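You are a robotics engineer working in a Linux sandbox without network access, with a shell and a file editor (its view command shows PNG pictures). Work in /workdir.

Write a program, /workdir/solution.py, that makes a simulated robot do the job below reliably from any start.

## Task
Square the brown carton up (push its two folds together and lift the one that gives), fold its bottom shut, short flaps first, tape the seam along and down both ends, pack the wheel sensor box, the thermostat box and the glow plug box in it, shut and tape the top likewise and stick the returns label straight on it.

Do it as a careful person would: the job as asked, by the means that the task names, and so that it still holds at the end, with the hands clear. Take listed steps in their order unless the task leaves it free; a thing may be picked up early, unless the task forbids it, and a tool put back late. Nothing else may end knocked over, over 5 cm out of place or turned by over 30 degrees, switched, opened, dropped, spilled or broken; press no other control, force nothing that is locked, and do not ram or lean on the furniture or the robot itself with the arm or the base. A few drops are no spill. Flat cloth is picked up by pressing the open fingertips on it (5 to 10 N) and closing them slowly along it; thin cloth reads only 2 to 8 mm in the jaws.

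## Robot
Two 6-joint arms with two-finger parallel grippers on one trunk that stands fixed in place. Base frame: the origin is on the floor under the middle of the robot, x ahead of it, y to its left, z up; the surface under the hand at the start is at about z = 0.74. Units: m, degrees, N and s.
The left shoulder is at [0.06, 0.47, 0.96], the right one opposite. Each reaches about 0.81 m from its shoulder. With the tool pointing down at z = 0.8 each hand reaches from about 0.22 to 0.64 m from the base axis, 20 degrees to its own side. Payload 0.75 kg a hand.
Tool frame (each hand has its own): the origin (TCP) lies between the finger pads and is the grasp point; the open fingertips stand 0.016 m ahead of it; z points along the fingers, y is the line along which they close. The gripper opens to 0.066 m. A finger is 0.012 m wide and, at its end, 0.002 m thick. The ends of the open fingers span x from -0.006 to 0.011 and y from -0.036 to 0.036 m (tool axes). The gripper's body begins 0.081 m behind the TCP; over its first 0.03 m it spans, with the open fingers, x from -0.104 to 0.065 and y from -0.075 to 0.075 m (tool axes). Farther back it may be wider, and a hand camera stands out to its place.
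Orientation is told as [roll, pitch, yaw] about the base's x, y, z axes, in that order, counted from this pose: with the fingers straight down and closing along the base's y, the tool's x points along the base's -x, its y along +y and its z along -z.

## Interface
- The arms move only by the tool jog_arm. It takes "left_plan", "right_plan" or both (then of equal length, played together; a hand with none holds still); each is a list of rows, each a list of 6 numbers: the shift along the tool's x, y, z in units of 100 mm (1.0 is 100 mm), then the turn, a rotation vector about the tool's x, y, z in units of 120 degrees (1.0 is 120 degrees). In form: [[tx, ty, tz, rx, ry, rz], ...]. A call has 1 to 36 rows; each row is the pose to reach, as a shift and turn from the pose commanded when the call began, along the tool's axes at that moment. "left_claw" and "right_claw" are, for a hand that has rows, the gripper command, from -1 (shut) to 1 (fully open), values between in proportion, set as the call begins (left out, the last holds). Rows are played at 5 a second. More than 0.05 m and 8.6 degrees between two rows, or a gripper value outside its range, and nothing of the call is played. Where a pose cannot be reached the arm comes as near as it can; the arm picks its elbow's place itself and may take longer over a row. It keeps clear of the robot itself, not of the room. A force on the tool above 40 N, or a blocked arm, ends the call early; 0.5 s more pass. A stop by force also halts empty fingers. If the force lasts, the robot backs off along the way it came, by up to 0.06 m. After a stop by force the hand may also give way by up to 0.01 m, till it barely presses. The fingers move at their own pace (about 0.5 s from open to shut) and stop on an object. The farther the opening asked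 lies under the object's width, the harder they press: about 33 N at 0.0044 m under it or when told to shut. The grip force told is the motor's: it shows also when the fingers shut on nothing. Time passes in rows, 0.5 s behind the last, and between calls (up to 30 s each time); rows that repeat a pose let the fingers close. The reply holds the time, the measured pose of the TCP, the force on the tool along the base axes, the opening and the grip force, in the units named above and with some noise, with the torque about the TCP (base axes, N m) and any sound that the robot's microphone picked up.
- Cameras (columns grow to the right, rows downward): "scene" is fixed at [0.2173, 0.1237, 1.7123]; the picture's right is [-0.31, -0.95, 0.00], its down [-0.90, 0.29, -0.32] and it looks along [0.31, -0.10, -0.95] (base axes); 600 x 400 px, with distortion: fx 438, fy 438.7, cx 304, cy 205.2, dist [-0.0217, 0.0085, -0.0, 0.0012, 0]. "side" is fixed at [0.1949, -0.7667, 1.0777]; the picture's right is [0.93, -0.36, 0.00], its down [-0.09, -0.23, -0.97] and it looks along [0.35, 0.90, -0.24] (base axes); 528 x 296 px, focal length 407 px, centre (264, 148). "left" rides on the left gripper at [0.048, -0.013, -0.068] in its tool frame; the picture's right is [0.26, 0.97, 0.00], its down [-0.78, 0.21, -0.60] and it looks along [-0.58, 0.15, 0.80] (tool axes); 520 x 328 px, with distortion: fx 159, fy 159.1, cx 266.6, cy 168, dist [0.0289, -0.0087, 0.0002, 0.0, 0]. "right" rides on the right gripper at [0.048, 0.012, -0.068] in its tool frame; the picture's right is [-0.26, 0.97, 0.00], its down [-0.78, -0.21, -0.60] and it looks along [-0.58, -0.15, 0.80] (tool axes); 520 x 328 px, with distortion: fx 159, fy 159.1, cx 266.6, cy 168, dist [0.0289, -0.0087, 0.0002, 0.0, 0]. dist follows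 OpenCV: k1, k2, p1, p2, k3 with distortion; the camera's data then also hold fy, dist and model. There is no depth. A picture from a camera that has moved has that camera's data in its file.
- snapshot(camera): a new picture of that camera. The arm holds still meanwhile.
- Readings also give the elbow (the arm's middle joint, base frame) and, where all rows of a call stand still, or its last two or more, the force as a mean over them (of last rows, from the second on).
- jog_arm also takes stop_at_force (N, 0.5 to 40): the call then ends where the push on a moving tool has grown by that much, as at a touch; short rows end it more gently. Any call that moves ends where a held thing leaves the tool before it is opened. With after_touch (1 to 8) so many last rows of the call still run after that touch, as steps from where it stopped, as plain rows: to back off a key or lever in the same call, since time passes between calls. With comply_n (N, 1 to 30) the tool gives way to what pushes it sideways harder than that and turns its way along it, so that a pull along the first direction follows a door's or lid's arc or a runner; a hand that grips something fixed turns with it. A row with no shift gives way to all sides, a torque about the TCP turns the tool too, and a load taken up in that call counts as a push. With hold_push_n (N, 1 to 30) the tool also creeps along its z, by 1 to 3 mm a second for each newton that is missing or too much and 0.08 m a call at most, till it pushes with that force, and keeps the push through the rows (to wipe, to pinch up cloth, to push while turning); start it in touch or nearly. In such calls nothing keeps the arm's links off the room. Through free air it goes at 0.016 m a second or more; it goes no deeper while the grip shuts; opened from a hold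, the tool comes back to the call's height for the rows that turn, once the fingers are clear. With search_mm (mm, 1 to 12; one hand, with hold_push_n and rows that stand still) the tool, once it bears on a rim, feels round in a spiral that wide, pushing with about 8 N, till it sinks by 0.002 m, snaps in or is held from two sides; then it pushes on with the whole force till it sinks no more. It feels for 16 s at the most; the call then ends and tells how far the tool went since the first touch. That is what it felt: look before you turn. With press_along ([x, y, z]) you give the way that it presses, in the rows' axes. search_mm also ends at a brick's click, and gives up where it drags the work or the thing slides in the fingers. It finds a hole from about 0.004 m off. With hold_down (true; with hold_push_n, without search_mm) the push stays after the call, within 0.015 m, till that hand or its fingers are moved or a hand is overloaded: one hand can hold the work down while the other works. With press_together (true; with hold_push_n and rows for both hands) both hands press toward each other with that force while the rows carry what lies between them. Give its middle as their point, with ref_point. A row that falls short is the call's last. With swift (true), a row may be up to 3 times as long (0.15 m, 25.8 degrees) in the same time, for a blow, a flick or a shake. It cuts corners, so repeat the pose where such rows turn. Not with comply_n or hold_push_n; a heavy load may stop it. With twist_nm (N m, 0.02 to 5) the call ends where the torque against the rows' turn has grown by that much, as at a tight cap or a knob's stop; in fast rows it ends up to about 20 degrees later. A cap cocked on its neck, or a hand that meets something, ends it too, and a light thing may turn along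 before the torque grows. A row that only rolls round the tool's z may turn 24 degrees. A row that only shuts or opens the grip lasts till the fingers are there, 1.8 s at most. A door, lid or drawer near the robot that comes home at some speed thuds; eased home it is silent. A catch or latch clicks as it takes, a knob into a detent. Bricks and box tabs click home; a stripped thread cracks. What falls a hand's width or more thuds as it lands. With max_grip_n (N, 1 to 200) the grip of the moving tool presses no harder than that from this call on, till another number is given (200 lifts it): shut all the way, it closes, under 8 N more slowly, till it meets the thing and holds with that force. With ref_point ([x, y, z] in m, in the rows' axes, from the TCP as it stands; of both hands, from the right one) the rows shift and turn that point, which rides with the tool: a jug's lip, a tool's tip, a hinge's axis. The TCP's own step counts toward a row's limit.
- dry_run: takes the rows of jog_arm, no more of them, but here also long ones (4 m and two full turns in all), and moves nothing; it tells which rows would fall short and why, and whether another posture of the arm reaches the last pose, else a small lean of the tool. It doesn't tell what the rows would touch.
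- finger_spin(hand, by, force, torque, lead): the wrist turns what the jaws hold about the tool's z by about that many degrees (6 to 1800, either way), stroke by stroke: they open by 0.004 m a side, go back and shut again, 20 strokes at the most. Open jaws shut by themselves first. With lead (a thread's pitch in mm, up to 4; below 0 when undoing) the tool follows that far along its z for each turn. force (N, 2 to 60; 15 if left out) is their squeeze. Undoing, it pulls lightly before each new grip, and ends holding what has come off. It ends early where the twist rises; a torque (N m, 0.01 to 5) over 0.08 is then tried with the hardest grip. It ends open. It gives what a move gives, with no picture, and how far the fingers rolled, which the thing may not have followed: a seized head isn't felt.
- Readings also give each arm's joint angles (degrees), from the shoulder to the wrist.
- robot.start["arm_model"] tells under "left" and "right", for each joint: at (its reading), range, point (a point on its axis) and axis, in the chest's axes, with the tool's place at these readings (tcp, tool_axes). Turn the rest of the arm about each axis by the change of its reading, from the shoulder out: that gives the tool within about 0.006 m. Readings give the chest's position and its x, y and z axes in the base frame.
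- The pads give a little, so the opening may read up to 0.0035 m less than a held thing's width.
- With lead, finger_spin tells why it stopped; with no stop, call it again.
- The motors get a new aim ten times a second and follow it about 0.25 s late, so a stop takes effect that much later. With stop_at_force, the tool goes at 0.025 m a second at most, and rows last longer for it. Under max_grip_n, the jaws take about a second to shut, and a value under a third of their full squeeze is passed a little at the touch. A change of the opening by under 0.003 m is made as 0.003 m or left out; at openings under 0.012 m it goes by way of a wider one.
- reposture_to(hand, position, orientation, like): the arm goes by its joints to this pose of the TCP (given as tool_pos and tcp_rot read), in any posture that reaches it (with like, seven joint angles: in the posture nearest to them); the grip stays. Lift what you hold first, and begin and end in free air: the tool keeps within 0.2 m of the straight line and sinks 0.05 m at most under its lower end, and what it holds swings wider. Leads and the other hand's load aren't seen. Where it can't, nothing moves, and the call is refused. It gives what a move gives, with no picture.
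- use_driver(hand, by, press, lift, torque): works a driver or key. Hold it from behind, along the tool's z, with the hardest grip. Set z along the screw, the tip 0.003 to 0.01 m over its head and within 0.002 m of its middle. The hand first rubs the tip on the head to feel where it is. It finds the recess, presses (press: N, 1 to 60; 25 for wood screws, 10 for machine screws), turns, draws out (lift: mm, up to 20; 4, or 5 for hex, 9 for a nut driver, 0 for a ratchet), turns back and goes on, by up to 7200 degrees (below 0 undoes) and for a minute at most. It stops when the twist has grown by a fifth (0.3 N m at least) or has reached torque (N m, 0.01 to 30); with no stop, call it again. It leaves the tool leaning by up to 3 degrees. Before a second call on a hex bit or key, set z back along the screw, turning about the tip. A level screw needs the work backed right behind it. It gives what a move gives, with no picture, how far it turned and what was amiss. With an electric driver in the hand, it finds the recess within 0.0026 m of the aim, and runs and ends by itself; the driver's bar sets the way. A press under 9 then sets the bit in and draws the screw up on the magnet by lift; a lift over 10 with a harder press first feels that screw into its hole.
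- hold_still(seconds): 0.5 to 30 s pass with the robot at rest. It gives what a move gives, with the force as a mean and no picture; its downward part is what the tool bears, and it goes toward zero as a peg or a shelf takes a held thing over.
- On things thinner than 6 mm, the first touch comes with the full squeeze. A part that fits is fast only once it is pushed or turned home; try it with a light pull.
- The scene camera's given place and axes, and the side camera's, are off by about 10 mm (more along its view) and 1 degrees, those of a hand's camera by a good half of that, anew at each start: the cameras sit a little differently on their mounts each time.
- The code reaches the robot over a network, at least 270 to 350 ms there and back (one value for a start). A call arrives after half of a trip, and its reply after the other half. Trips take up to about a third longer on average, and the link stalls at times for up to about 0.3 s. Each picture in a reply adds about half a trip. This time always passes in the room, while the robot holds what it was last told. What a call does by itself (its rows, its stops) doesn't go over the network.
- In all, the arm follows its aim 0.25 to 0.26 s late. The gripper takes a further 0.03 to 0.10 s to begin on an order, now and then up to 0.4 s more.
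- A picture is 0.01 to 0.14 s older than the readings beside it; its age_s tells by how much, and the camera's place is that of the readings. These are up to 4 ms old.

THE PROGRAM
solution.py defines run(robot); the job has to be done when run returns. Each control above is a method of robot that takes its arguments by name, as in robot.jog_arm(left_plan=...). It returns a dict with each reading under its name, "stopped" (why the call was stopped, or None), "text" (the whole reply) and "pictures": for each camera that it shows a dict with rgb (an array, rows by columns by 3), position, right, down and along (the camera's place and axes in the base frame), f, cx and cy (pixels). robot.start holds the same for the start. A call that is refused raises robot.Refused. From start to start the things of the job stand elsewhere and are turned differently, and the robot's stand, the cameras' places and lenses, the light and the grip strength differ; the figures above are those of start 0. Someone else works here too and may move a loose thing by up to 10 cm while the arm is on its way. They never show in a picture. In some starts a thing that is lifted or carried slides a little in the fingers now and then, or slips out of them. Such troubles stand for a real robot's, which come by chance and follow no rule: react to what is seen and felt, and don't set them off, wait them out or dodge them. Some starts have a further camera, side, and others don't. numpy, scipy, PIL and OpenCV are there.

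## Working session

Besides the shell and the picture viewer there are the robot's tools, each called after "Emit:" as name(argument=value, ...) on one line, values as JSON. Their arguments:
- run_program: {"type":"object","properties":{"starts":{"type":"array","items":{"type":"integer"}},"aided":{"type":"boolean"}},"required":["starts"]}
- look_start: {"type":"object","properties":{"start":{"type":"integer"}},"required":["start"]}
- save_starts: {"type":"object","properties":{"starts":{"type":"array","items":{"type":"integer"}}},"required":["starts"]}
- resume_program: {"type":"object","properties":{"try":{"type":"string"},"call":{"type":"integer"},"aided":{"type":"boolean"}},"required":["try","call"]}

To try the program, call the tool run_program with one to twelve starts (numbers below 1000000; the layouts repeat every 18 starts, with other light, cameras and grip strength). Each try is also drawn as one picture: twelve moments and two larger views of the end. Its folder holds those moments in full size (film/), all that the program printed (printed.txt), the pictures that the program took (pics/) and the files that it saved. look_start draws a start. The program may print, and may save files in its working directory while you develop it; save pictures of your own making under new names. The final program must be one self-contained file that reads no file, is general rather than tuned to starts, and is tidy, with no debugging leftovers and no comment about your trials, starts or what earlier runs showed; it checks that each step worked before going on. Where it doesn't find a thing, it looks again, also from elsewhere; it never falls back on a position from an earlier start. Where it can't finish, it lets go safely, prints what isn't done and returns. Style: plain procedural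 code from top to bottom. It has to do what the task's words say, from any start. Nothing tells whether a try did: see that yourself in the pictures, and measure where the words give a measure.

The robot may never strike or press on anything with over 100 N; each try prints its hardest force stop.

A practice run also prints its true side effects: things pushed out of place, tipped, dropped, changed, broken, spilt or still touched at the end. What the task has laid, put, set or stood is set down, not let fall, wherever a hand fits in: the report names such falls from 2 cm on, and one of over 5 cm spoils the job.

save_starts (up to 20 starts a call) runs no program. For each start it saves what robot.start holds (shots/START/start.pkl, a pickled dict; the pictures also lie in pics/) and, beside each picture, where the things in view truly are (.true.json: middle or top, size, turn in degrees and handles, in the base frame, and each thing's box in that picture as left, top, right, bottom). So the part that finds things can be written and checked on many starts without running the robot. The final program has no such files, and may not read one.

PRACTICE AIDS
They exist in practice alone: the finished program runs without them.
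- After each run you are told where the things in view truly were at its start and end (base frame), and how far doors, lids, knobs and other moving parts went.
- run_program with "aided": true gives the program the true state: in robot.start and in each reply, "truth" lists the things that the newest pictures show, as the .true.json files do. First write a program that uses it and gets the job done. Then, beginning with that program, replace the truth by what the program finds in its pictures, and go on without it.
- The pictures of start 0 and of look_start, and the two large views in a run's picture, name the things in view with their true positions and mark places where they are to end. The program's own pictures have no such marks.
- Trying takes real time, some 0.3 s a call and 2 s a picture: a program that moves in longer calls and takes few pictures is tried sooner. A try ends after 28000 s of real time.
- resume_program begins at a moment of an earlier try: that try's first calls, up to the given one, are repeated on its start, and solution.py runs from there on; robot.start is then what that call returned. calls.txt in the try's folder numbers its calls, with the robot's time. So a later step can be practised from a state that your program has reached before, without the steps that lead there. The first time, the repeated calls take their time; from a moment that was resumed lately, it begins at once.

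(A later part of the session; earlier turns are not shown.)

View /workdir/v/a.png

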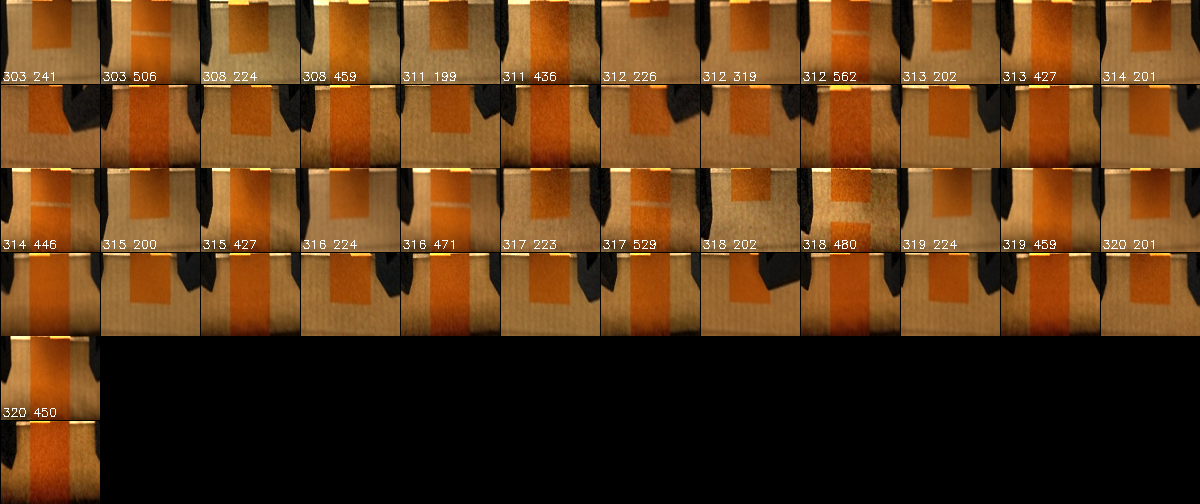

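```bash
cd /workdir; cat dev/lg.sh; dev/lg.sh 126_start312 176 212 . | cut -c1-220; echo; dev/lg.sh 126_start303 125 180 . | cut -c1-260
```

```text
#!/bin/bash
# lg.sh RUN_startN FROM TO [all]: compact log between two calls
for f in /workdir/runs/$1*/log.txt; do echo "# $f" | sed 's/.workdir.runs.//'; awk -v a=${2:-0} -v b=${3:-9999} '{n=substr($1,2)+0; if(n>=a&&n<=b)print}' $f | grep -E "${4:-^\[[0-9]+\] [a-zA-Z=]|^\[[0-9]+\]    [0-9 ]|heard|stopped}" | grep -v "Not done\|rip$" | sed 's/ 0\/0\/0\/0//g; s/ [?0]\/[?0]\/[?0]\/[?0]//g; s/ [?90]*\/[?90]*\/[?90]*\/[?90]*\( \|$\)/\1/g; s/  */ /g; s/ | true (?,?,?) ? ? ? ?/ |/; s/ [0-9]s$//; s/look //; s/ box//' | cut -c1-190; done
# 126_start312/log.txt
[176] . seal:274>take_gun:108>swing:183 rF=(9,1,-8) o=21.8
[177] . seal:274>take_gun:108>swing:180
[178] . seal:274>take_gun:108>swing:183 rF=(4,0,-0) o=21.8
[179] . seal:274>take_gun:110>swing:183 rF=(1,-0,-10) o=21.8
[180] . seal:275>draw_tape:208>travel:361>swing:183 rF=(-7,-3,-5) o=21.8
[182] carton sl 0.75 (412,-53,877) 0 180 40 89 1/2/0/4 | true (416,-55,876) 0 179 40 88 0/?/-2/13
[185] in hand gun (2,0,-4) (0,-1,-0) true-est (1,3,1) yaw -5 tilt 90
[186] . seal:275>draw_tape:210>start_tape:174>guide_roller:165 rF=(9,3,-8) o=21.8
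[191] in hand gun (3,-0,5) (-0,2,360) true-est (2,3,-0) yaw -3 tilt 92
[193] . seal:275>draw_tape:215 lF=(-0,1,-5) o=48.4
[194] . seal:275>draw_tape:216 lF=(-9,7,-2) o=0.0
[195] . seal:275>draw_tape:217 lF=(2,3,14) o=0.0
[197] . seal:275>draw_tape:219>guide_roller:165 rF=(-2,-11,-5) o=21.8
[199] in hand gun (0,-0,-5) (0,-2,0) true-est (-1,1,0) yaw 1 tilt 89
[200] . seal:275>draw_tape:221>guide_roller:165 rF=(0,-12,-3) o=21.8
[201] . seal:275>draw_tape:222>end_tape:188>guide_roller:165 rF=(-0,13,-8) o=21.8
[203] . seal:275>draw_tape:222>end_tape:192>guide_roller:165 rF=(-3,14,1) o=21.8
[204] . seal:275>draw_tape:222>end_tape:199>guide_roller:165 rF=(-4,14,2) o=21.8
[205] . seal:275>draw_tape:222>end_tape:199>guide_roller:165 rF=(-5,16,5) o=21.8
[206] . seal:275>draw_tape:222>end_tape:199>guide_roller:165 rF=(-4,14,6) o=22.0
[207] . seal:275>draw_tape:222>end_tape:199>guide_roller:165 rF=(-4,12,-1) o=22.2 heard: snap
[208] . seal:275>draw_tape:222>end_tape:200>guide_roller:165 rF=(2,11,-4) o=21.8
[209] . seal:275>draw_tape:222>end_tape:200>guide_roller:165 rF=(5,9,-4) o=21.8
[210] . seal:275>draw_tape:223 lF=(-2,0,-5) o=0.0
[211] . seal:276>put_gun_back:119>travel:361>swing:183 rF=(-0,1,-1) o=21.8
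[212] . seal:276>put_gun_back:120>swing:183 rF=(2,1,0) o=21.8

# 126_start303/log.txt
[125] carton lsr 0.74 (411,-1,877) 0 180 1 88 0/3/0/1 1/0/-2/-2 | true (404,-7,876) 0 180 1 88 1/0/1/0
[126] . stand_bottom_up:10>stand_up:196>to_work:232>carry:176>approach:122>set_jaws:370 lF=(7,-8,2) o=39.6
[127] . stand_bottom_up:10>stand_up:196>to_work:232>carry:176>approach:122>travel:361>swing:183 lF=(-0,2,-6) o=39.6
[128] . stand_bottom_up:10>stand_up:196>to_work:232>carry:176>approach:122>set_jaws:370 rF=(2,0,-3) o=39.6
[129] . stand_bottom_up:10>stand_up:196>to_work:232>carry:176>approach:122>travel:361>swing:183 rF=(-6,-7,-3) o=39.6
[132] carton lsr 0.73 (411,-1,877) 0 180 1 88 0/2/0/1 1/-1/-2/-1 | true (403,-7,876) 0 180 1 88 1/0/1/?
[133] . stand_bottom_up:10>stand_up:196>to_work:232>carry:177 lF=(1,-2,3) o=39.6 rF=(-0,-0,3) o=39.6
[134] . stand_bottom_up:10>stand_up:196>to_work:232>carry:179>grip:379>set_jaws:370 lF=(-0,-0,3) o=2.8 rF=(-2,-3,2) o=2.8
[135] . stand_bottom_up:10>stand_up:196>to_work:232>carry:180 lF=(-8,13,-5) o=2.8 rF=(-8,-6,-4) o=2.8
[136] . stand_bottom_up:10>stand_up:196>to_work:232>carry:181 lF=(7,-16,4) o=2.8 rF=(1,2,4) o=2.8
[137] . stand_bottom_up:10>stand_up:196>to_work:232>carry:184>set_jaws:370 lF=(5,-10,0) o=29.6 rF=(2,2,3) o=29.6
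[138] . stand_bottom_up:10>stand_up:196>to_work:232>carry:185 lF=(-8,14,-6) o=29.6 rF=(-7,-4,-5) o=29.6
[141] carton slr 0.71 (431,-50,877) 0 180 38 89 0/1/0/0 1/-1/-2/1 | true (424,-56,876) 0 180 38 90 -1/-1/0/0 1/0/?/1
[141] == cp 3 t=381
[142] carton s 0.68 (432,-52,877) 0 180 38 89 1/-1/-1/1 | true (424,-56,876) 0 180 38 90 -1/-1/0/0 1/0/?/1
[143] . fold_short_flaps:37>approach:122>set_jaws:370 lF=(-3,5,-1) o=0.0
[144] . fold_short_flaps:37>approach:122>travel:361>swing:183 lF=(2,-3,3) o=0.0
[145] . fold_short_flaps:37>approach:122>set_jaws:370 rF=(-5,-2,-2) o=0.0
[146] . fold_short_flaps:37>approach:122>travel:361>swing:183 rF=(-11,-4,-3) o=0.0
[149] carton slr 0.73 (431,-50,877) 0 180 38 91 0/-1/0/0 2/0/-1/1 | true (424,-56,876) 0 180 38 90 -1/-1/0/0 1/0/?/1
[150] . fold_short_flaps:37 lF=(10,-12,5) o=0.0 rF=(-13,-1,10) o=0.0
[151] . fold_short_flaps:38
[152] . fold_short_flaps:39 lF=(6,-6,0) o=0.0 rF=(-12,-5,-3) o=0.0
[155] carton slr 0.63 (433,-47,877) 0 180 40 89 93/93/1/0 3/-1/-1/1 | true (425,-53,876) 0 180 40 88 82/89/0/0 1/0/1/?
[155] scan (433,-47,877) 0 180 40 89 82/90/1/0 3/-1/-1/1 | true (425,-53,876) 0 180 40 88 82/89/0/0 1/0/1/?
[155] raised at fold_short_flaps:44
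[155] == cp t155 t=428
[159] state (433,-47,877) 0 180 40 89 82/90/1/0 3/-1/-1/1 | true (425,-53,876) 0 180 40 88 82/89/0/0 1/0/1/?
[159] Trouble while folding the bottom's short flaps: a short flap springs up again.
[160] . back_off:42
[161] carton s 0.78 (432,-49,877) 0 180 41 88 82/90/1/0 2/-1/-1/1 | true (425,-53,876) 0 180 40 88 82/89/0/0 1/0/1/?
[162] . fold_short_flaps:37>approach:122>travel:361>swing:183 lF=(5,-8,1) o=0.0
[163] . fold_short_flaps:37>approach:122>travel:361>swing:183 rF=(-13,-4,-4) o=0.0
[166] carton slr 0.75 (433,-47,877) 0 180 40 88 82/90/1/0 2/0/-1/1 | true (425,-53,876) 0 180 40 88 82/89/0/0 1/0/?/1
[167] . fold_short_flaps:37 lF=(11,-16,2) o=0.0 rF=(-14,-2,1) o=0.0
[168] . fold_short_flaps:38
[169] . fold_short_flaps:39 lF=(4,-7,1) o=0.0 rF=(-12,-6,-4) o=0.0
[172] carton slr 0.72 (431,-45,877) 0 180 39 89 93/93/1/1 2/0/-1/1 | true (423,-51,876) 0 180 38 88 98/98/0/0 1/0/?/1
[172] scan (431,-45,877) 0 180 39 89 98/98/1/1 2/0/-1/1 | true (423,-51,876) 0 180 38 88 98/98/0/0 1/0/?/1
[172] == cp 4 t=470
[173] . seal:273>fold_long_flaps:65>set_jaws:370 lF=(5,-7,-0) o=48.0
[174] . seal:273>fold_long_flaps:66>set_jaws:370 rF=(-13,-5,-4) o=0.0
[175] . seal:273>fold_long_flaps:67>approach:122>travel:361>swing:183 lF=(-7,6,-4) o=48.0
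[176] . seal:273>fold_long_flaps:67>approach:122>travel:361>swing:183 rF=(3,7,1) o=0.0
[179] carton slr 0.78 (432,-45,877) 0 180 39 88 98/98/0/0 2/1/0/1 | true (423,-51,876) 0 180 38 88 98/98/0/0 1/?/1/1
[180] . seal:273>fold_long_flaps:67 lF=(2,-1,8) o=48.4 rF=(1,3,6) o=0.0
```

```bash
cd /workdir; cat src/1_things.py src/5_carton.py
```

```text
# ---------------------------------------------------------------- the things
# A thing is a list of blocks in its own axes. Its state holds its place, its roll, pitch and yaw,
# and the angles of its creases. The state of a held thing counts from the tool.

LONG, WIDE, TALL, FLAP, BOARD = 0.24, 0.17, 0.101, 0.086, 0.0037
END, FLANK = (LONG + BOARD) / 2, (WIDE + BOARD) / 2
LONG_HINGE, SHORT_HINGE = TALL / 2, TALL / 2 - 0.004
WALL, LID = END + BOARD / 2, LONG_HINGE + BOARD / 2
ROLLER = 0.012
BOXES = {"wheel sensor box": ("teal", vec(0.095, 0.052, 0.036)),
         "thermostat box": ("orange", vec(0.075, 0.055, 0.04)),
         "glow plug box": ("purple", vec(0.11, 0.046, 0.028))}
# Where a state holds what. Each end of the carton lists its two short flaps, then its two long ones.
PITCH, YAW, SHEAR = 4, 5, 6
FLAPS = {-1: [7, 8, 9, 10], 1: [11, 12, 13, 14]}

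Block = namedtuple("Block", "middle half colour axes sides", defaults=(None, np.eye(3), 4))


def carton_blocks(state):
    """Eight flaps and four walls. The seam runs along y and the top faces z."""
    slant = vec(-sin(state[SHEAR]), -cos(state[SHEAR]), 0)
    sides = [(-s * slant, WIDE, s * Y * LONG / 2, SHORT_HINGE) for s in (1, -1)]
    sides += [(s * Y, LONG, s * slant * WIDE / 2, LONG_HINGE) for s in (-1, 1)]
    walls, flaps = [], []
    for along, width, inside, hinge in sides:
        axes = np.c_[along, -Z, np.cross(Z, along)]
        walls.append(Block(inside + axes[:, 2] * BOARD / 2, vec(width / 2, hinge, BOARD / 2), "brown", axes))
    for end in FLAPS:
        for wall, angle in zip(walls, state[FLAPS[end]]):
            axes = wall.axes @ spin(X, end * angle)
            middle = wall.middle + end * (Z * wall.half[1] - axes[:, 1] * FLAP / 2)
            flaps.append(Block(middle, vec(wall.half[0] - 0.0025, FLAP / 2, BOARD / 2), "brown", axes))
    return flaps + walls


def gun_blocks(_):
    """Hub, roll, handle and roller. The roller is at the origin and the handle runs along x."""
    return [Block(vec(0.1025, 0.06, 0), vec(0.036, 0.036, 0.025), "red", sides=24),
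            Block(vec(0.1025, 0.06, 0), vec(0.0543, 0.0543, 0.0238), "orange", sides=24),
            Block(vec(0.2265, 0.033, 0), vec(0.065, 0.0096, 0.0155), "red"),
            Block(vec(0.003, 0.006, 0), vec(0.017, 0.02, 0.029))]


def label_blocks(_):
    return [Block(vec(0, 0, 0), vec(0.057, 0.038, 0.0002), "white")]


def feeder_blocks(_):
    return [Block(vec(0, 0, 0), vec(0.058, 0.059, 0.036), "slate")]


def leaflet_blocks(_):
    """The leaning board, from the middle of its lower edge."""
    axes = spin(Y, -60)
    return [Block(axes[:, 0] * 0.1515 + Z * 0.004, vec(0.1515, 0.2105, 0.001), "white", axes)]


def box_blocks(name, state):
    """A box; of one that lies in the carton, only its top, as its sides are in the dark there."""
    colour, size = BOXES[name]
    if state[2] - size[2] / 2 > BENCH + BOARD and not state[3:YAW].any():
        return [Block(Z * size / 2, size / 2 * (1, 1, 0.01), colour)]
    return [Block(vec(0, 0, 0), size / 2, colour)]


SHAPES = {"carton": carton_blocks, "gun": gun_blocks, "label": label_blocks, "feeder": feeder_blocks,
          "leaflet": leaflet_blocks, **{name: partial(box_blocks, name) for name in BOXES}}


def thing(shape, *state):
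    return SimpleNamespace(shape=shape, state=vec(*state), holder=None, home=None)


def pose_of(state):
    return state[:3].copy(), Rotation.from_euler("xyz", state[3:6], degrees=True).as_matrix()


def set_pose(state, pose):
    state[:6] = *pose[0], *Rotation.from_matrix(pose[1]).as_euler("xyz", degrees=True)


def resting_height(name, state):
    """How high a thing's origin is when, turned as in a state, it has its lowest corner on the bench."""
    up = pose_of(state)[1][2]
    return BENCH - min(block.middle @ up - abs(up @ block.axes) @ block.half for block in SHAPES[name](state))


def on_bench(name, state):
    state = vec(*state)
    state[2] = resting_height(name, state)
    return state


things = {}
job = SimpleNamespace(placed=[], failures=0)
# ---------------------------------------------------------------- squaring and turning the carton

# Where the carton stands (x, y, yaw) while it is folded, taped, packed and labelled.
WORK = (0.433, -0.051, 38.5)


def level_frame(state):
    """The carton's middle, and level axes with y along its seam."""
    return state[:3].copy(), spin(Z, state[YAW])


def upper_flaps():
    return FLAPS[round(cos(things["carton"].state[PITCH]))]


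def sheared(state, angle):
    """The state of the lying carton once its short walls have swung to an angle."""
    other = state.copy()
    other[:3] += spin(Z, state[YAW])[:, 1] * WIDE / 2 * (cos(state[SHEAR]) - cos(angle))
    other[SHEAR] = angle
    return on_bench("carton", other)


def pin_pose(state, inward, height, dip=43):
    """The left fingertips, flat, at the edge of the lying carton's lowest flap."""
    middle, axes = level_frame(sheared(state, 90))
    spot = vec(-LONG_HINGE - FLAP + inward, -0.035, BENCH + height - middle[2])
    return compose((middle, axes), tip_at(spot, pointing(-27, dip, -90), y=0.002))


def lifting_way(state, first, last, gap=0.0):
    """The right fingers' way as they push the right fold toward the left one and lift it."""
    middle, axes = level_frame(sheared(state, 90))
    way = []
    for angle in np.linspace(first, last, 1 + int(abs(last - first) / 4)):
        lean = np.interp(angle, (0, 20, 60, 90), (3, 15, 50, 55))
        fold = spin(X, -angle) @ vec(np.interp(angle, (60, 90), (0, 0.035)), -0.167, -0.004)
        press = vec(0, np.interp(angle, (2, 15), (0.003, 0.015)), np.interp(angle, (2, 30), (0.01, 0.003)))
        spot = vec(-0.07, -0.123, -WIDE / 2) + fold + spin(X, -max(angle, 90 - lean)) @ (press - Z * gap)
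        way.append(compose((middle, axes), tip_at(spot, pointing(90, 90 - lean), x=-0.006)))
    return way


def squaring_ways(state):
    beside = lifting_way(state, state[SHEAR], state[SHEAR], 0.016)
    return {"left": [pin_pose(state, -0.016, 0.04, 47), pin_pose(state, -0.015, -0.003, 47), pin_pose(state, -0.015, 0.009)],
            "right": [shifted(beside[0], Z * 0.06)] + beside + lifting_way(state, state[SHEAR], 133)[::5]}


def room_to_square(state):
    """How much room there is for the hands and for the flat carton itself."""
    middle, axes = level_frame(state)
    spots = middle + np.array(list(product(np.linspace(-0.137, 0.137, 9), np.linspace(-0.205, 0.205, 13), [0.01]))) @ axes.T
    return min(*[room(hand, way, 0, ("carton", *BOXES)) for hand, way in squaring_ways(state).items()],
               *[(distance(spots, block).min() - 0.009) / 2 for name in ("gun", "feeder", "leaflet") for block in blocks(name)])


def dragging_way(hand, start, end, axes, turn=0):
    """Fingertips press on a spot and drag it to another. They aim beyond both, as the arm gives, more so at long reach."""
    sink = Z * np.interp(norm((start - shoulder(hand))[:2]), (0.27, 0.55), (0.006, 0.012))
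    beyond = end + (end - start) * 0.01 / max(norm(end - start), 0.008)
    spots = [start + Z * 0.05, start - sink, beyond - sink, end - sink / 3, end + Z * 0.05]
    return [tip_at(spot, spin(Z, turn * (k > 1)) @ axes, x=0.006) for k, spot in enumerate(spots)]


def drag(name, hand, jaws, stroke):
    """Drag a thing with one hand. stroke gives the spot to press on, its shift and its turn."""
    def plan():
        spot, shift, turn = stroke()
        leans = product(heading(spot - shoulder(hand)) - turn / 2 + vec(0, 30, -30), (60, 80, 50, 40))
        return {hand: roomiest(hand, [dragging_way(hand, spot, spot + shift, pointing(*lean), turn) for lean in leans], jaws, [name])}

    move(approach(name, plan, jaws), step=0.008, free=True)
    _, shift, turn = stroke()
    things[name].state += np.r_[shift, 0, 0, turn]


def slide_flat():
    """Drag the flat carton to where there is room to square it."""
    state = things["carton"].state
    goals = [np.r_[x, y, state[2:YAW], yaw, state[SHEAR:]]
             for x, yaw, y in product((0.48, 0.47, 0.49, 0.46, 0.5), (0, -5, 3, -10, 6, 9), np.arange(-0.03, 0.06, 0.02))]
    goal = max(goals, key=lambda goal: min(room_to_square(goal), 0.003))

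    def plan():
        spots = {hand: [middle + axes @ vec(-0.02, 0.11 * SIDE[hand], 0.003) for middle, axes in map(level_frame, (state, goal))]
                 for hand in SIDE}
        return {hand: dragging_way(hand, *spots[hand], pointing(-30 * SIDE[hand], 70)) for hand in SIDE}

    for _ in range(4):
        near = (abs(state - goal)[[0, 1, YAW]] < (0.012, 0.025, 4)).all()
        if state[SHEAR] > 10 or near and room_to_square(state) > -0.003:
            return
        move(approach("carton", plan, 0.02, BOXES), step=0.008, free=True)
        state[:] = goal
        look("carton")
    raise Trouble("there is no room to square the carton")


def pin_lower_layer(state):
    """Feel for the bench, then set the left fingertips on the strip of the lowest flap that sticks out."""
    def height():
        position, axes = actual("left")
        return (position + axes @ vec(0, 0.002, 0.016))[2] - BENCH

    move({"left": pin_pose(state, -0.015, 0.01, 47)}, step=0.01, free=True)
    move({"left": pin_pose(state, -0.015, -0.007, 47)}, step=0.005)
    bench = height()
    move({"left": pin_pose(state, -0.015, bench + 0.009)}, free=True)
    move({"left": pin_pose(state, -0.01, bench + 0.0065)}, free=True)
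    inward, sink = 0.015 * (state[SHEAR] > 20), 0.046 * norm((meant("left")[0] - shoulder("left"))[:2])**2 - 0.003
    move({"left": [pin_pose(state, inward + x, bench + z) for x, z in ((0.004, 0.0065), (0.01, 0), (0.007, -sink))]}, step=0.003)


def square_up():
    """Push the right fold in against the pinned lower layer, lift it, and hold it past upright till it stays square."""
    state = things["carton"].state
    seek("carton", [sheared(state, angle) for angle in ((2,) if state[SHEAR] < 10 else (2, 45, 65, 85))])
    slide_flat()
    if state[SHEAR] > 70 and room_to_square(state) < -0.003:
        carry(0.49, 0.05, 90, 0)
    ways = approach("carton", lambda: squaring_ways(state), 0, BOXES)
    start, farthest = state.copy(), 134.5 if state[SHEAR] < 75 else 138
    pin_lower_layer(start)
    try:
        move({"right": ways["right"][:2]}, step=0.01, free=True)
        state[:] = sheared(start, 90)
        move({"right": lifting_way(start, start[SHEAR], farthest)}, step=0.015)
        call("hold_still", seconds=20)
        move({"right": lifting_way(start, farthest, 70)}, free=True)
    finally:
        back = -level_frame(start)[1][:, 0]
        move({"left": [meant("left", back * x + Z * z) for x, z in ((0.005, 0.014), (0.022, 0.02), (0.035, 0.07))]},
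             step=0.008, free=True)
    call("hold_still", seconds=3)
    look("carton", SIDE, [sheared(start, angle) for angle in (2, 70, 90)])
    if not 86 - job.failures < state[SHEAR] < 98:
        raise Trouble("the carton did not stay square")


def carton_way(x, y, pitch, yaw):
    """Poses that lift the carton just off the bench, turn it and set it down at a place."""
    start = things["carton"].state
    way, changing = [pose_of(start)], [0, 1, PITCH, YAW]
    for share in np.linspace(0, 1, 10):
        state = start.copy()
        state[changing] += ((x, y, pitch, yaw) - start[changing]) * np.clip(share * vec(1.2, 1.5, 1, 1.5) - [0.2, 0, 0, 0], 0, 1)
        way.append(shifted(pose_of(on_bench("carton", state)), Z * 0.014))
    return way + [shifted(way[-1], -Z * 0.015)]


def flap_hold(hand, dip, roll):
    """In the carton's axes, the pose that has the tip of an open short flap between the jaws."""
    state = things["carton"].state
    end = 1 if state[FLAPS[-1][0]] > 45 else -1
    flap = carton_blocks(state)[FLAPS[end][hand == "right"] - SHEAR - 1]
    return flap.middle + Z * end * (FLAP / 2 - 0.013), spin(Y, -state[PITCH]) @ pointing(0, dip, roll)


def carrying_ways(x, y, pitch, yaw):
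    """The hands' ways to the open short flaps, with the carton to a place, and away from it."""
    def carrying_way(hand, roll, dip):
        way = [compose(pose, flap_hold(hand, dip, roll)) for pose in carton_way(x, y, pitch, yaw)]
        back = pointing(state[YAW], dip + 20)[:, 2] * -0.055
        away = shifted(way[-1], back) if pitch % 180 else (way[-1][0] + Z * 0.045, pointing(yaw, 68, roll))
        return [shifted(way[0], back), *way, away]

    state = things["carton"].state
    dips = (22, 18, 25, 14) if pitch != state[PITCH] else (35, 45, 55) if pitch % 180 else (68, 80, 55)
    return {hand: roomiest(hand, [carrying_way(hand, *lean) for lean in product((0, 180), dips)], 0.04) for hand in SIDE}


def carry(x, y, pitch, yaw):
    """Take the carton by its open short flaps and set it down at a place."""
    state = things["carton"].state
    ways = approach("carton", partial(carrying_ways, x, y, pitch, yaw), 0.04)
    move({hand: way[:2] for hand, way in ways.items()}, step=0.01)
    try:
        grip(SIDE, 15, 0.0005, 0.008)
        move({hand: way[2:-2] for hand, way in ways.items()}, step=0.014)
        move({hand: way[-2] for hand, way in ways.items()}, step=0.005)
        state[:] = on_bench("carton", [x, y, 0, 0, pitch, yaw, *state[SHEAR:]])
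    finally:
        set_jaws(SIDE, 0.03)
    move({hand: way[-1] for hand, way in ways.items()}, step=0.01, free=True)
    look("carton", SIDE)


def stand_up(pitch):
    """Bring the carton from lying, with open flaps toward the robot, to standing at the working place."""
    state = things["carton"].state
    if state[PITCH] != pitch:
        if min(room(hand, way, 0.04) for hand, way in carrying_ways(0.41, 0, pitch, 0).items()) < 0.003:
            carry(0.49, 0.04, state[PITCH], 0)
        carry(0.41, 0, pitch, 0)
    to_work()


def shove(x, y, yaw):
    """Slide the standing carton to a place, two opposite corners of it between the open jaws, where they have some play."""
    state = things["carton"].state
    dips = (50, 65, 35) if state[upper_flaps()].min() > 45 else (33, 43)

    def shoving_way(hand, diagonal, dip):
        out = vec(diagonal, 1, 0) * SIDE[hand]
        at = tip_at(out * vec(FLANK - 0.022, END - 0.022, 0) + Z * 0.033, pointing(heading(-out), dip), -0.006)
        near = [shifted(at, out * 0.02 + Z * 0.04), shifted(at, out * 0.015 + Z * 0.008)]
        start, end = level_frame(state), (vec(x, y, state[2]), spin(Z, yaw + np.clip(yaw - state[YAW], -3, 3)))
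        return [*[compose(start, pose) for pose in near], *[compose(blend(start, end, k / 4), at) for k in range(5)],
                *[compose(end, pose) for pose in near[::-1]]]

    def plan():
        options = [{hand: roomiest(hand, [shoving_way(hand, diagonal, dip) for dip in dips], 0.066) for hand in SIDE}
                   for diagonal in (1, -1)]
        return max(options, key=lambda ways: min(0, *[room(hand, way, 0.066) for hand, way in ways.items()]))

    move(approach("carton", plan, 0.066), step=0.008, turn=3, free=True)
    state[[0, 1, YAW]] = x, y, yaw
    look("carton", SIDE)


def to_work():
    """Bring the standing carton to the working place; after repeated trouble, more exactly."""
    def miss():
        return max(norm(state[:2] - WORK[:2]) / 0.02, abs(state[YAW] - WORK[2]) / 4.5)

    state = things["carton"].state
    for allowed in (0.6 if job.failures > 1 else 1, 1, 1.2):
        if miss() < allowed:
            return
        if state[upper_flaps()].max() < 20:
            carry(*WORK[:2], state[PITCH], WORK[2])
        else:
            shove(*WORK)
    if miss() > 1.5:
        raise Trouble("the carton does not get to the working place")


def lay_down():
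    """Take the carton, its bottom up, between the fingertips of both hands and lay it with its open top toward the robot."""
    state = things["carton"].state

    def squeeze(hand, depth):
        axes = pointing(-90 * SIDE[hand], 8 * (hand == "right"))
        spot = tip_at(vec(-0.042, SIDE[hand] * (WALL - depth), 0.012), axes)
        return compose((np.zeros(3), spin(Y, -180)), spot)

    def plan():
        way = carton_way(0.48, 0.03, 270, 0)
        return {hand: [compose(way[0], squeeze(hand, -0.025))] + [compose(pose, squeeze(hand, 0.0055)) for pose in way]
                + [compose(way[-1], squeeze(hand, -0.025))] for hand in SIDE}

    shove(0.43, 0, 18)
    ways = approach("carton", plan, 0.045)
    move({hand: way[:2] for hand, way in ways.items()}, step=0.005)
    move({hand: way[2:-2] for hand, way in ways.items()}, step=0.012)
    move({hand: way[-2:] for hand, way in ways.items()}, step=0.006, free=True)
    state[:] = on_bench("carton", [0.48, 0.03, 0, 0, 270, 0, *state[SHEAR:]])
    look("carton")
```

```bash
cd /workdir; cat dev/cl.py; python3 dev/cl.py 126_start312 196 209 | cut -c1-220; python3 dev/cl.py 126_start312 291 303 | cut -c1-220; ls runs/126_start312 | grep -E "s(19|20|21|22|29|30)" | tr '\n' ' '; ls runs/126_start312/film
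```

```text
"""cl.py RUN from to: joint readings and tool positions per call"""
import sys,pickle,glob,numpy as np
f=open(glob.glob(f'/workdir/runs/{sys.argv[1]}*/calls.pkl')[0],'rb')
g=lambda v,k=1:'('+','.join(f'{x*k:.0f}' for x in v)+')'
while f.peek(1):
    n,name,st,k,r=pickle.load(f)
    if int(sys.argv[2])<=n<=int(sys.argv[3]):
        print(n,st[-25:],*[f"{h[0]} q={g(np.delete(r[h+'_joint angles'],2))} p={g(r[h+'_tool_pos'],1000)} F={g(r[h+'_contact_force'])} M={g(r[h+'_moment'],10)} o={r[h+'_opening']*1000:.0f}" for h in('left','right') if len(sys.argv)>4 or h+'_plan' in k or k.get('hand')==h])
196 tape:218>guide_roller:165 r q=(74,15,98,59,-41,-62) p=(331,53,1119) F=(-2,-9,-4) M=(1,1,2) o=22
197 tape:219>guide_roller:165 r q=(78,19,90,68,-42,-80) p=(304,83,1126) F=(-2,-11,-5) M=(1,1,2) o=22
200 tape:221>guide_roller:165 r q=(88,38,75,69,-52,-118) p=(232,167,1042) F=(0,-12,-3) M=(2,2,2) o=22
201 tape:188>guide_roller:165 r q=(88,36,82,62,-49,-111) p=(218,162,1031) F=(-0,13,-8) M=(3,2,-2) o=22
202 tape:191>guide_roller:165 r q=(87,36,85,54,-52,-117) p=(217,158,1022) F=(-4,10,7) M=(-4,-2,2) o=22
203 tape:192>guide_roller:165 r q=(87,34,86,55,-51,-113) p=(221,152,1035) F=(-3,14,1) M=(-3,-3,-1) o=22
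204 tape:199>guide_roller:165 r q=(85,30,90,54,-49,-104) p=(233,138,1059) F=(-4,14,2) M=(-1,-2,-1) o=22
205 tape:199>guide_roller:165 r q=(83,26,92,51,-47,-95) p=(244,124,1078) F=(-5,16,5) M=(2,0,-1) o=22
206 tape:199>guide_roller:165 r q=(81,22,95,50,-46,-86) p=(259,108,1094) F=(-4,14,6) M=(3,4,-1) o=22
207 tape:199>guide_roller:165 r q=(78,21,98,48,-44,-77) p=(281,93,1081) F=(-4,12,-1) M=(4,3,-0) o=22
208 tape:200>guide_roller:165 r q=(75,14,92,67,-39,-85) p=(323,61,1161) F=(2,11,-4) M=(2,0,-2) o=22
209 tape:200>guide_roller:165 r q=(57,2,105,43,-25,-55) p=(410,-42,1174) F=(5,9,-4) M=(3,-0,-2) o=22
291 tape:218>guide_roller:165 r q=(71,16,97,54,-38,-58) p=(347,52,1119) F=(-4,-7,-4) M=(3,1,-0) o=22
292 tape:219>guide_roller:165 r q=(75,19,91,64,-40,-77) p=(324,80,1122) F=(-2,-9,-4) M=(1,1,2) o=22
295 tape:221>guide_roller:165 r q=(86,37,78,66,-50,-114) p=(248,160,1039) F=(0,-10,-3) M=(2,2,1) o=22
296 tape:188>guide_roller:165 r q=(85,34,85,58,-47,-108) p=(236,154,1030) F=(-0,12,-7) M=(3,1,-1) o=22
297 tape:191>guide_roller:165 r q=(85,37,87,53,-50,-110) p=(239,150,1003) F=(-3,5,-0) M=(4,6,0) o=23
298 tape:192>guide_roller:165 r q=(84,35,89,52,-49,-106) p=(245,145,1010) F=(-1,11,-8) M=(5,4,1) o=23
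299 tape:199>guide_roller:165 r q=(82,31,92,51,-47,-97) p=(259,130,1029) F=(0,12,-8) M=(4,4,1) o=23
300 tape:199>guide_roller:165 r q=(80,28,94,50,-45,-89) p=(272,118,1042) F=(-1,13,-7) M=(6,4,-3) o=23
301 tape:200>guide_roller:165 r q=(74,15,91,64,-37,-83) p=(331,68,1152) F=(3,11,-5) M=(2,1,-2) o=23
302 tape:200>guide_roller:165 r q=(54,4,104,34,-23,-46) p=(427,-42,1166) F=(5,8,-5) M=(2,-0,-1) o=23
303 seal:275>draw_tape:223 l q=(35,38,59,38,76,-80) p=(444,49,963) F=(-2,-1,-4) M=(-1,-1,1) o=0
s190_scene.pkl s190_scene.png s191_left.pkl s191_left.png s198_right.pkl s198_right.png s199_scene.pkl s199_scene.png s218_scene.pkl s218_scene.png s219_right.pkl s219_right.png s224_scene.pkl s224_scene.png s225_left.pkl s225_left.png s226_right.pkl s226_right.png s227_scene.pkl s227_scene.png s228_left.pkl s228_left.png s229_right.pkl s229_right.png s293_right.pkl s293_right.png s294_scene.pkl s294_scene.png 00_0s.png
01_255s.png
02_635s.png
03_813s.png
04_946s.png
05_1092s.png
06_1133s.png
07_1275s.png
08_1325s.png
09_1426s.png
10_1535s.png
11_1543s.png
```

```bash
cd /workdir; cat src/2_arm.py
```

```text
# ---------------------------------------------------------------- the arms

LINKS = np.array([[0, 0, 0], [0.05955, 0, 0.3], [0, 0, 0.3], [0, 0, 0], [0, 0, 0], [0, 0, 0.1997]])
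ROWS = 36
LOW = vec(-175, -104, 2, -175, -105, -175)
HIGH = vec(175, 70, 160, 175, 126, 175)
LEVERS = vec(1.5, 1.5, 1.2, 0.8, 1, 0.8)
# Balls (x, y, z, radius) in tool axes that cover the hand's body and one shut finger.
BODY = np.array([[-0.08, 0, -0.112, 0.033], [-0.045, 0, -0.12, 0.028], [0.048, 0, -0.08, 0.026],
                 [0, 0.033, -0.108, 0.03], [0, -0.033, -0.108, 0.03], [0, 0, -0.148, 0.042],
                 [0, 0, -0.197, 0.036]])
FINGER = np.array([[0, 0.002, 0.01, 0.005], [0.003, 0.005, -0.01, 0.009],
                   [0.008, 0.01, -0.035, 0.015], [0.008, 0.019, -0.066, 0.025]])

arm = {hand: SimpleNamespace(
    q=None,                  # the joint readings that the last move was meant to give
    aim=None,                # the joint angles of the commanded pose
    lag=np.zeros(6),         # on which side of its friction each joint rests, -1 to 1
    fix=np.zeros(12),        # offsets of the joints, and shift (mm) and turn of the camera
    weight=0.0,              # of what is held, N
    held=np.zeros((0, 4)),   # balls that cover what is held, the first at its middle
) for hand in SIDE}
link = SimpleNamespace(robot=None, now={}, heard="")
TRUNK = Block(vec(0, 0, 0.5), vec(0.178, 0.7, 0.338))
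FIXTURES = {"bench": Block(vec(0.7, 0, BENCH - 0.1), vec(0.53, 1, 0.1)),
            "rack": Block(vec(0, 0.9, 1), vec(0.5, 0.3, 1))}


def call(control, **arguments):
    reply = getattr(link.robot, control)(**arguments)
    link.now.update(reply)
    link.heard += "".join(line for line in reply["text"].splitlines() if line.startswith("heard"))
    return reply


def shoulder(hand):
    return vec(0.06, 0.47 * SIDE[hand], 0.96)


def chain(hand, q):
    """The joints' points and the TCP, the joints' axes, and the tool's axes, for one or many postures."""
    roll = -SIDE[hand] * Z
    points, axes, frame = [shoulder(hand) + 0 * q[..., :3]], [], np.eye(3)
    for i, axis in enumerate((roll, Y, Y, roll, Y, roll)):
        frame = frame @ spin(axis, q[..., i])
        axes.append(frame @ axis)
        points.append(points[-1] + frame @ LINKS[i])
    return points, axes, frame


def tool(hand, q):
    points, _, frame = chain(hand, q)
    return points[-1], frame


def postures(hand, pose):
    """The two postures that give a tool pose, or none."""
    wrist = pose[0] - pose[1] @ LINKS[5] - shoulder(hand)
    span, upper, fore = norm(wrist), norm(LINKS[1]), norm(LINKS[2])
    if span >= upper + fore:
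        return []
    crook = np.degrees(np.arctan2(LINKS[1, 0], LINKS[1, 2]))
    elbow = np.degrees(np.arccos((span**2 - upper**2 - fore**2) / (2 * upper * fore))) + crook
    lean = np.degrees(np.arccos(wrist[2] / span)
                      - np.arccos((span**2 + upper**2 - fore**2) / (2 * upper * span))) - crook
    m = (spin(Z, heading(wrist)) @ spin(Y, lean + elbow)).T @ pose[1]
    a, b, c = heading(m[:, 2]), np.degrees(np.arccos(min(m[2, 2], 1))), heading(m[2] * [-1, 1, 0])
    s = -SIDE[hand]
    return [vec(s * heading(wrist), lean, elbow, s * wrap(a + k), b * cos(k), s * wrap(c + k)) for k in (0, 180)]


def posture_near(hand, pose, q):
    found = [q + wrap(other - q) for other in postures(hand, pose)]
    if not found:
        raise Trouble(f"a pose is out of the {hand} hand's reach")
    return min(found, key=lambda other: abs(other - q).sum())


def read_pose(hand):
    angles = link.now[hand + "_tcp_rot"]
    return vec(*link.now[hand + "_tool_pos"]), Rotation.from_euler("xyz", angles, degrees=True).as_matrix() @ DOWN


def read_joints(hand):
    """The joint readings, refined by the finer reading of the tool's pose."""
    coarse = np.delete(link.now[hand + "_joint angles"], 2)
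    return posture_near(hand, read_pose(hand), coarse) if postures(hand, read_pose(hand)) else coarse


def opening(hand):
    return link.now[hand + "_opening"]


def actual(hand):
    """Where the tool is."""
    return tool(hand, read_joints(hand) + arm[hand].fix[:6])


def meant_joints(hand):
    return arm[hand].q + arm[hand].fix[:6]


def meant(hand, shift=0):
    """Where the tool was last sent, or a pose shifted from there."""
    position, axes = tool(hand, meant_joints(hand))
    return position + shift, axes


def gravity(hand, q):
    """The torque that the weights of an arm and its load put on each joint."""
    points, axes, frame = chain(hand, q)
    weights = [(1, 7.8, (points[1] + points[2]) / 2), (2, 7.8, (points[2] + points[3]) / 2),
               (4, 9.8, points[4] + frame[:, 2] * 0.08)]
    weights += [(5, arm[hand].weight, points[6] + frame @ ball[:3]) for ball in arm[hand].held[:1]]
    return vec(*[sum(weight * np.cross(axes[j], middle - points[j])[2]
                     for last, weight, middle in weights if j <= last) for j in range(6)])


def aim_for(hand, q, lag):
    """The joint angles to aim at so that the soft joints, with their sag and friction, come to read q."""
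    torque = gravity(hand, q)
    sag = torque * vec(0, 0.18, 0.08, 0.5, 0.35, 0.5)
    friction = vec(0.19, 0.54, 0.14, 0.2, 0.25, 0.2) + abs(torque) * vec(0, 0.075, 0.075, 0.1, 0.15, 0)
    return q + sag + lag * friction


def settle(hand):
    """Take the readings of a hand that hangs free as the start of its next move."""
    arm[hand].q = read_joints(hand)
    arm[hand].aim = aim_for(hand, arm[hand].q, arm[hand].lag)


def rows_between(hand, aim, end):
    """How many rows a step takes. A heavily loaded shoulder stalls unless it lifts slowly."""
    a, b = tool(hand, aim), tool(hand, end)
    fastest = np.interp(abs(gravity(hand, aim)[1]), (10.5, 11.7, 12.5), (9, 2, 0.35))
    return 1 + int(max(norm(b[0] - a[0]) / 0.047, norm(turn_between(a[1], b[1])) / 8.2,
                       abs(aim - end).max() / 12, (aim - end)[1] / fastest))


def follow(paths, **options):
    """Play lists of postures, one for each hand, as rows."""
    rows = {hand: [(arm[hand].q, arm[hand].lag, arm[hand].aim)] for hand in paths}
    for step in zip(*paths.values()):
        ends = {}
        for hand, q in zip(paths, step):
            q = q - arm[hand].fix[:6]
            before, lag, aim = rows[hand][-1]
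            lag = np.clip(lag + (q - before) / 0.08, -1, 1)
            ends[hand] = q, lag, aim, aim_for(hand, q, lag)
        parts = max(rows_between(hand, *ends[hand][2:]) for hand in paths)
        for hand, (q, lag, aim, end) in ends.items():
            rows[hand] += [(q, lag, between) for between in np.linspace(aim, end, parts + 1)[1:]]
    for first in range(1, max(map(len, rows.values())), ROWS):
        for hand in paths:
            origin, frame = tool(hand, arm[hand].aim)
            poses = [tool(hand, aim) for _, _, aim in rows[hand][first:first + ROWS]]
            options[hand + "_plan"] = [np.r_[(position - origin) @ frame * 10, turn_between(frame, axes) / 120].tolist()
                                       for position, axes in poses]
        reply = call("jog_arm", **options)
        if reply["stopped"] or "out of reach" in reply["text"]:
            for hand in paths:
                arm[hand].lag = -np.tanh(gravity(hand, read_joints(hand)))
                settle(hand)
            reason = reply["stopped"] or "a move fell short"
            raise (Bump if "force" in reason or "blocked" in reason else Trouble)(reason)
        for hand in paths:
            arm[hand].q, arm[hand].lag, arm[hand].aim = rows[hand][first:first + ROWS][-1]


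def swing(hand, path):
    """Follow postures with one arm. Rows cannot take the wrist through straight, so there it goes by its joints."""
    path = [q for q in path[:-1] if abs(q - arm[hand].fix[:6])[4] > 4] + [path[-1]]
    for side, part in groupby(path, key=lambda q: q[4] > arm[hand].fix[4]):
        part = list(part)
        if side != (arm[hand].q[4] > 0):
            q = part[0] - arm[hand].fix[:6]
            aim = aim_for(hand, q, arm[hand].lag)
            position, axes = tool(hand, aim)
            call("reposture_to", hand=hand, position=position.tolist(), like=np.insert(q, 2, 0).tolist(),
                 orientation=Rotation.from_matrix(axes @ DOWN).as_euler("xyz", degrees=True).tolist())
            arm[hand].q, arm[hand].aim = q, aim
        follow({hand: part})


def claw(width):
    return float(np.clip(width / 0.033 - 1, -1, 1))


def move(ways, step=0.02, turn=6, pause=0, free=False, jaws=None, **options):
    """Take one hand or both along straight lines through a pose or a list of poses.

    With free, the hands are known to end in free air. jaws is the opening to set.
    """
    paths = {hand: [meant_joints(hand)] for hand in ways}
    for stage in zip(*[way if isinstance(way, list) else [way] for way in ways.values()]):
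        legs = {hand: (tool(hand, paths[hand][-1]), pose) for hand, pose in zip(ways, stage)}
        count = 1 + int(max(max(norm(b[0] - a[0]) / step, norm(turn_between(a[1], b[1])) / turn)
                            for a, b in legs.values()))
        for (hand, (a, b)), k in product(legs.items(), range(count)):
            paths[hand].append(posture_near(hand, blend(a, b, (k + 1) / count), paths[hand][-1]))
    if jaws is not None:
        options.update({hand + "_claw": claw(jaws) for hand in ways})
    follow({hand: path[1:] + path[-1:] * pause for hand, path in paths.items()}, **options)
    if free:
        for hand in ways:
            settle(hand)


def balls(hand, q, jaws=None):
    """Middles and radii of balls that cover the forearm, the hand and its load, for many postures."""
    finger = FINGER + vec(0, (opening(hand) if jaws is None else jaws) / 2, 0, 0)
    local = np.vstack([BODY, finger, finger * [1, -1, 1, 1], arm[hand].held])
    points, _, frames = chain(hand, q)
    forearm = np.stack([points[3] + (points[2] - points[3]) * k / 6 for k in range(1, 7)], axis=1)
    middles = points[6][:, None] + np.einsum("nij,kj->nki", frames, local[:, :3])
    return np.concatenate([middles, forearm], axis=1), np.r_[local[:, 3], [0.032] * 6]


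def place(name, joints=None):
    """The pose of a thing; of a held one, with its arm at these joint readings or else where it was sent."""
    pose, hand = pose_of(things[name].state), things[name].holder
    if hand is None:
        return pose
    return compose(tool(hand, (joints[hand] if joints else arm[hand].q) + arm[hand].fix[:6]), pose)


def blocks(name, joints=None):
    """The blocks of a thing or fixture in the base frame."""
    if name in FIXTURES:
        return [FIXTURES[name]]
    position, axes = place(name, joints)
    return [block._replace(middle=position + axes @ block.middle, axes=axes @ block.axes)
            for block in things[name].shape(things[name].state)]


def blocks_around(name, joints=None):
    return [block for other in things if other != name for block in blocks(other, joints)]


def distance(points, block):
    beyond = abs((points - block.middle) @ block.axes) - block.half
    return norm(np.maximum(beyond, 0), axis=-1) + np.minimum(beyond.max(axis=-1), 0)


def gaps(hand, q, jaws=None, ignore=()):
    """For many postures, the gap to each block around and to the robot, which judges its trunk by the readings."""
    middles, radii = balls(hand, q, jaws)
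    around = [*FIXTURES, *[name for name in things if not things[name].holder]]
    found = [distance(middles, block) for name in around if name not in ignore for block in blocks(name)]
    found.append(distance(balls(hand, q - arm[hand].fix[:6], jaws)[0], TRUNK))
    found.append(norm(middles - shoulder(hand) + Z * 0.04, axis=2) - 0.11)
    for other in SIDE:
        if other != hand and other not in ignore:
            theirs, sizes = balls(other, meant_joints(other)[None])
            found.append((norm(middles[:, :, None] - theirs, axis=3) - sizes).min(axis=2) - 0.012)
    return (np.array(found) - radii).min(axis=2).T


def postures_along(hand, poses, start):
    path = [start]
    for pose in poses:
        path.append(posture_near(hand, pose, path[-1]))
    return np.array(path[1:])


def best_posture(hand, poses, jaws=None, ignore=()):
    """The posture from which a hand best gets through some poses, and the room it has (below 0: none)."""
    dense = poses[:1] + [blend(a, b, k / 3) for a, b in zip(poses, poses[1:]) for k in (1, 2, 3)]
    found = [(None, -np.inf)]
    if all(postures(hand, pose) for pose in dense):
        for start in sorted(postures(hand, poses[0]), key=lambda q: norm(q - arm[hand].q)):
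            path = postures_along(hand, dense, start)
            read = path - arm[hand].fix[:6]
            spare = min((read - LOW).min() - 4, (HIGH - read).min() - 4, read[:, 2].min() - 22,
                        (read[:, 4] * np.sign(start[4])).min() - 5, (path[:, 4] * np.sign(start[4])).min() - 5)
            if spare > 0:
                found.append((start, min(0.012, spare / 400, gaps(hand, path, jaws, ignore).min())))
    return max(found, key=lambda pair: pair[1])


def room(hand, poses, jaws=None, touching=("carton",)):
    """How much room a hand has along some poses, apart from what it is meant to touch."""
    return best_posture(hand, poses, jaws, ("bench", *touching, *SIDE))[1]


def roomiest(hand, ways, jaws=None, touching=("carton",)):
    """The first of some ways that leaves a hand enough room, or else the best of them."""
    return max(ways, key=lambda way: min(room(hand, way, jaws, touching), 0.008))


def between_postures(a, b, step):
    """Postures from a to b. Where the wrist passes through straight, it alone moves."""
    stops = [a, b]
    if a[4] * b[4] < 0:
        straight = a + (b - a) * a[4] / (a[4] - b[4])
        stops[1:1] = [straight + np.eye(6)[4] * np.clip(end[4], -8, 8) for end in (a, b)]
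    return np.vstack([np.linspace(a, b, 2 + int(norm((b - a) * LEVERS) / step))[1:]
                      for a, b in zip(stops, stops[1:])])


def route(hand, start, end):
    """Postures through which an arm gets from start to end clear of everything: two trees grow till they meet."""
    least = np.minimum(0.02, gaps(hand, np.array([start, end])).min(axis=0) - 0.002)

    def clear(a, b):
        return (gaps(hand, between_postures(a, b, 2.5)) > least).all()

    def nearest(tree, q):
        return min(tree, key=lambda branch: norm((branch[-1] - q) * LEVERS))

    def cut_corners(path):
        path = np.vstack([path[0], *[np.linspace(a, b, 6)[1:] for a, b in zip(path, path[1:])]])
        kept = [0]
        while kept[-1] < len(path) - 1:
            ahead = (k for k in range(len(path) - 1, kept[-1], -1) if clear(path[kept[-1]], path[k]))
            kept.append(next((k for k in ahead if abs(path[k][4]) > 12 or k == len(path) - 1), kept[-1] // 5 * 5 + 5))
        return path[kept]

    if clear(start, end):
        return [start, end]
    dice, trees, found = np.random.default_rng(int(link.now["time_s"])), ([[start]], [[end]]), []
    for count in range(2400):
        own, other = trees[count % 2], trees[1 - count % 2]
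        aim = start + dice.uniform(-0.3, 1.3, 1).clip(0, 1) * (end - start)
        aim += dice.normal([0, -8, -3, 0, 0, 0], 12) * dice.uniform(1, 1.5 + count / 300)
        branch = nearest(own, aim)
        via = branch[-1] + (aim - branch[-1]) * min(1, dice.choice((8, 20, 60)) / norm(aim - branch[-1]))
        via = via.clip(LOW + [8, 8, 23, 8, 8, 8], HIGH - 6)
        if max(via[4] * np.sign([start[4], end[4]])) > 12 and clear(branch[-1], via):
            own.append(branch + [via])
            if clear(via, nearest(other, via)[-1]):
                found.append(cut_corners(cut_corners(nearest(trees[1], via) + nearest(trees[0], via)[::-1])[::-1]))
        if len(found) > 8 - count / 50 and found:
            return min(found, key=lambda path: norm(np.diff(path, axis=0) * LEVERS, axis=1).sum())
    raise Trouble(f"the {hand} arm finds no clear way")


def withdraw(hand):
    """Take a hand that is close to something straight away from it."""
    position, axes = meant(hand)
    now = gaps(hand, meant_joints(hand)[None])[0]
    if now.min() > 0.015:
        return
    found = []
    for direction in (Z, -axes[:, 2], Z - axes[:, 2], *(spin(Z, np.arange(0, 360, 45)) @ vec(1, 0, 0.5))):
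        way = [(position + unit(direction) * far, axes) for far in (0.005, 0.01, 0.02, 0.035, 0.05)]
        if postures(hand, way[-1]):
            path = postures_along(hand, way, meant_joints(hand))
            after = gaps(hand, path)
            worse = np.minimum(after - np.minimum(now, 0.005), 0).min()
            found.append((((path > LOW + 3) & (path < HIGH - 3)).all(), after[-1].min() + 5 * worse, way[-1]))
    move({hand: max(found, key=lambda option: option[:2])[2]}, step=0.008, free=True)


def travel(hand, end):
    """Bring an arm through free air to a posture, more slowly with a load."""
    if abs(meant_joints(hand) - end).max() > 10:
        withdraw(hand)
    stops = route(hand, meant_joints(hand), end)
    swing(hand, np.vstack([between_postures(a, b, 45 / (5 + arm[hand].weight)) for a, b in zip(stops, stops[1:])]))
    settle(hand)
    if abs(meant_joints(hand) - end).max() > 45:
        raise Trouble(f"the {hand} arm took another posture")


def set_jaws(hands, width, pause=3, **options):
    """Move the jaws alone, a second time if the jolt of their touch ends the call."""
    try:
        move({hand: meant(hand) for hand in hands}, jaws=width, pause=pause, **options)
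    except Bump:
        move({hand: meant(hand) for hand in hands}, jaws=width, pause=pause, **options)


def grip(hands, force, least, most):
    """Shut the jaws, and open them again unless they stop on something of the expected width."""
    before = min(map(opening, hands))
    with suppress(Trouble):
        set_jaws(hands, 0, pause=9, max_grip_n=force)
        if all(least <= opening(hand) <= most for hand in hands):
            return
    set_jaws(hands, before)
    raise Trouble("the jaws get no proper grip")


def begin_way(hand, poses, jaws=None, touching=("carton",)):
    """Bring a hand to the first of some poses, in a posture that serves for them all."""
    end, space = best_posture(hand, poses, jaws, ("bench", *touching, *SIDE))
    if space < -0.004:
        raise Trouble(f"the {hand} hand has no room or reach for its work")
    if jaws is not None and abs(jaws - opening(hand)) > 0.003:
        withdraw(hand)
        set_jaws([hand], jaws, pause=2, max_grip_n=200)
    travel(hand, end)


def rest(hand):
    """Park a hand beside its shoulder, out of the scene camera's view of the bench."""
    pose = vec(0.24, 0.47 * SIDE[hand], 1.0), pointing(0, 85)
    if not alike(meant(hand), pose):
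        begin_way(hand, [pose])


def hold(hand, name, weight):
    """Note that a thing now rides with a hand."""
    state = things[name].state
    things[name].home, things[name].holder, arm[hand].weight = things[name].home or pose_of(state), hand, weight
    set_pose(state, compose(inverse(actual(hand)), pose_of(state)))
    position, axes = pose_of(state)
    cover = []
    for block in things[name].shape(state):
        radius, longest = np.median(block.half), block.half.argmax()
        ends = np.linspace(-1, 1, 1 + 2 * int(block.half.max() / radius / 1.3)) * (block.half.max() - 0.8 * radius)
        cover += [np.r_[position + axes @ (block.middle + block.axes[:, longest] * end), radius * 1.1]
                  for end in sorted(ends * (len(ends) > 1), key=abs)]
    arm[hand].held = np.array(cover)


def unhold(name):
    """Note that a thing no longer rides with its hand."""
    hand = things[name].holder
    set_pose(things[name].state, place(name))
    things[name].holder, arm[hand].weight, arm[hand].held = None, 0.0, np.zeros((0, 4))
```

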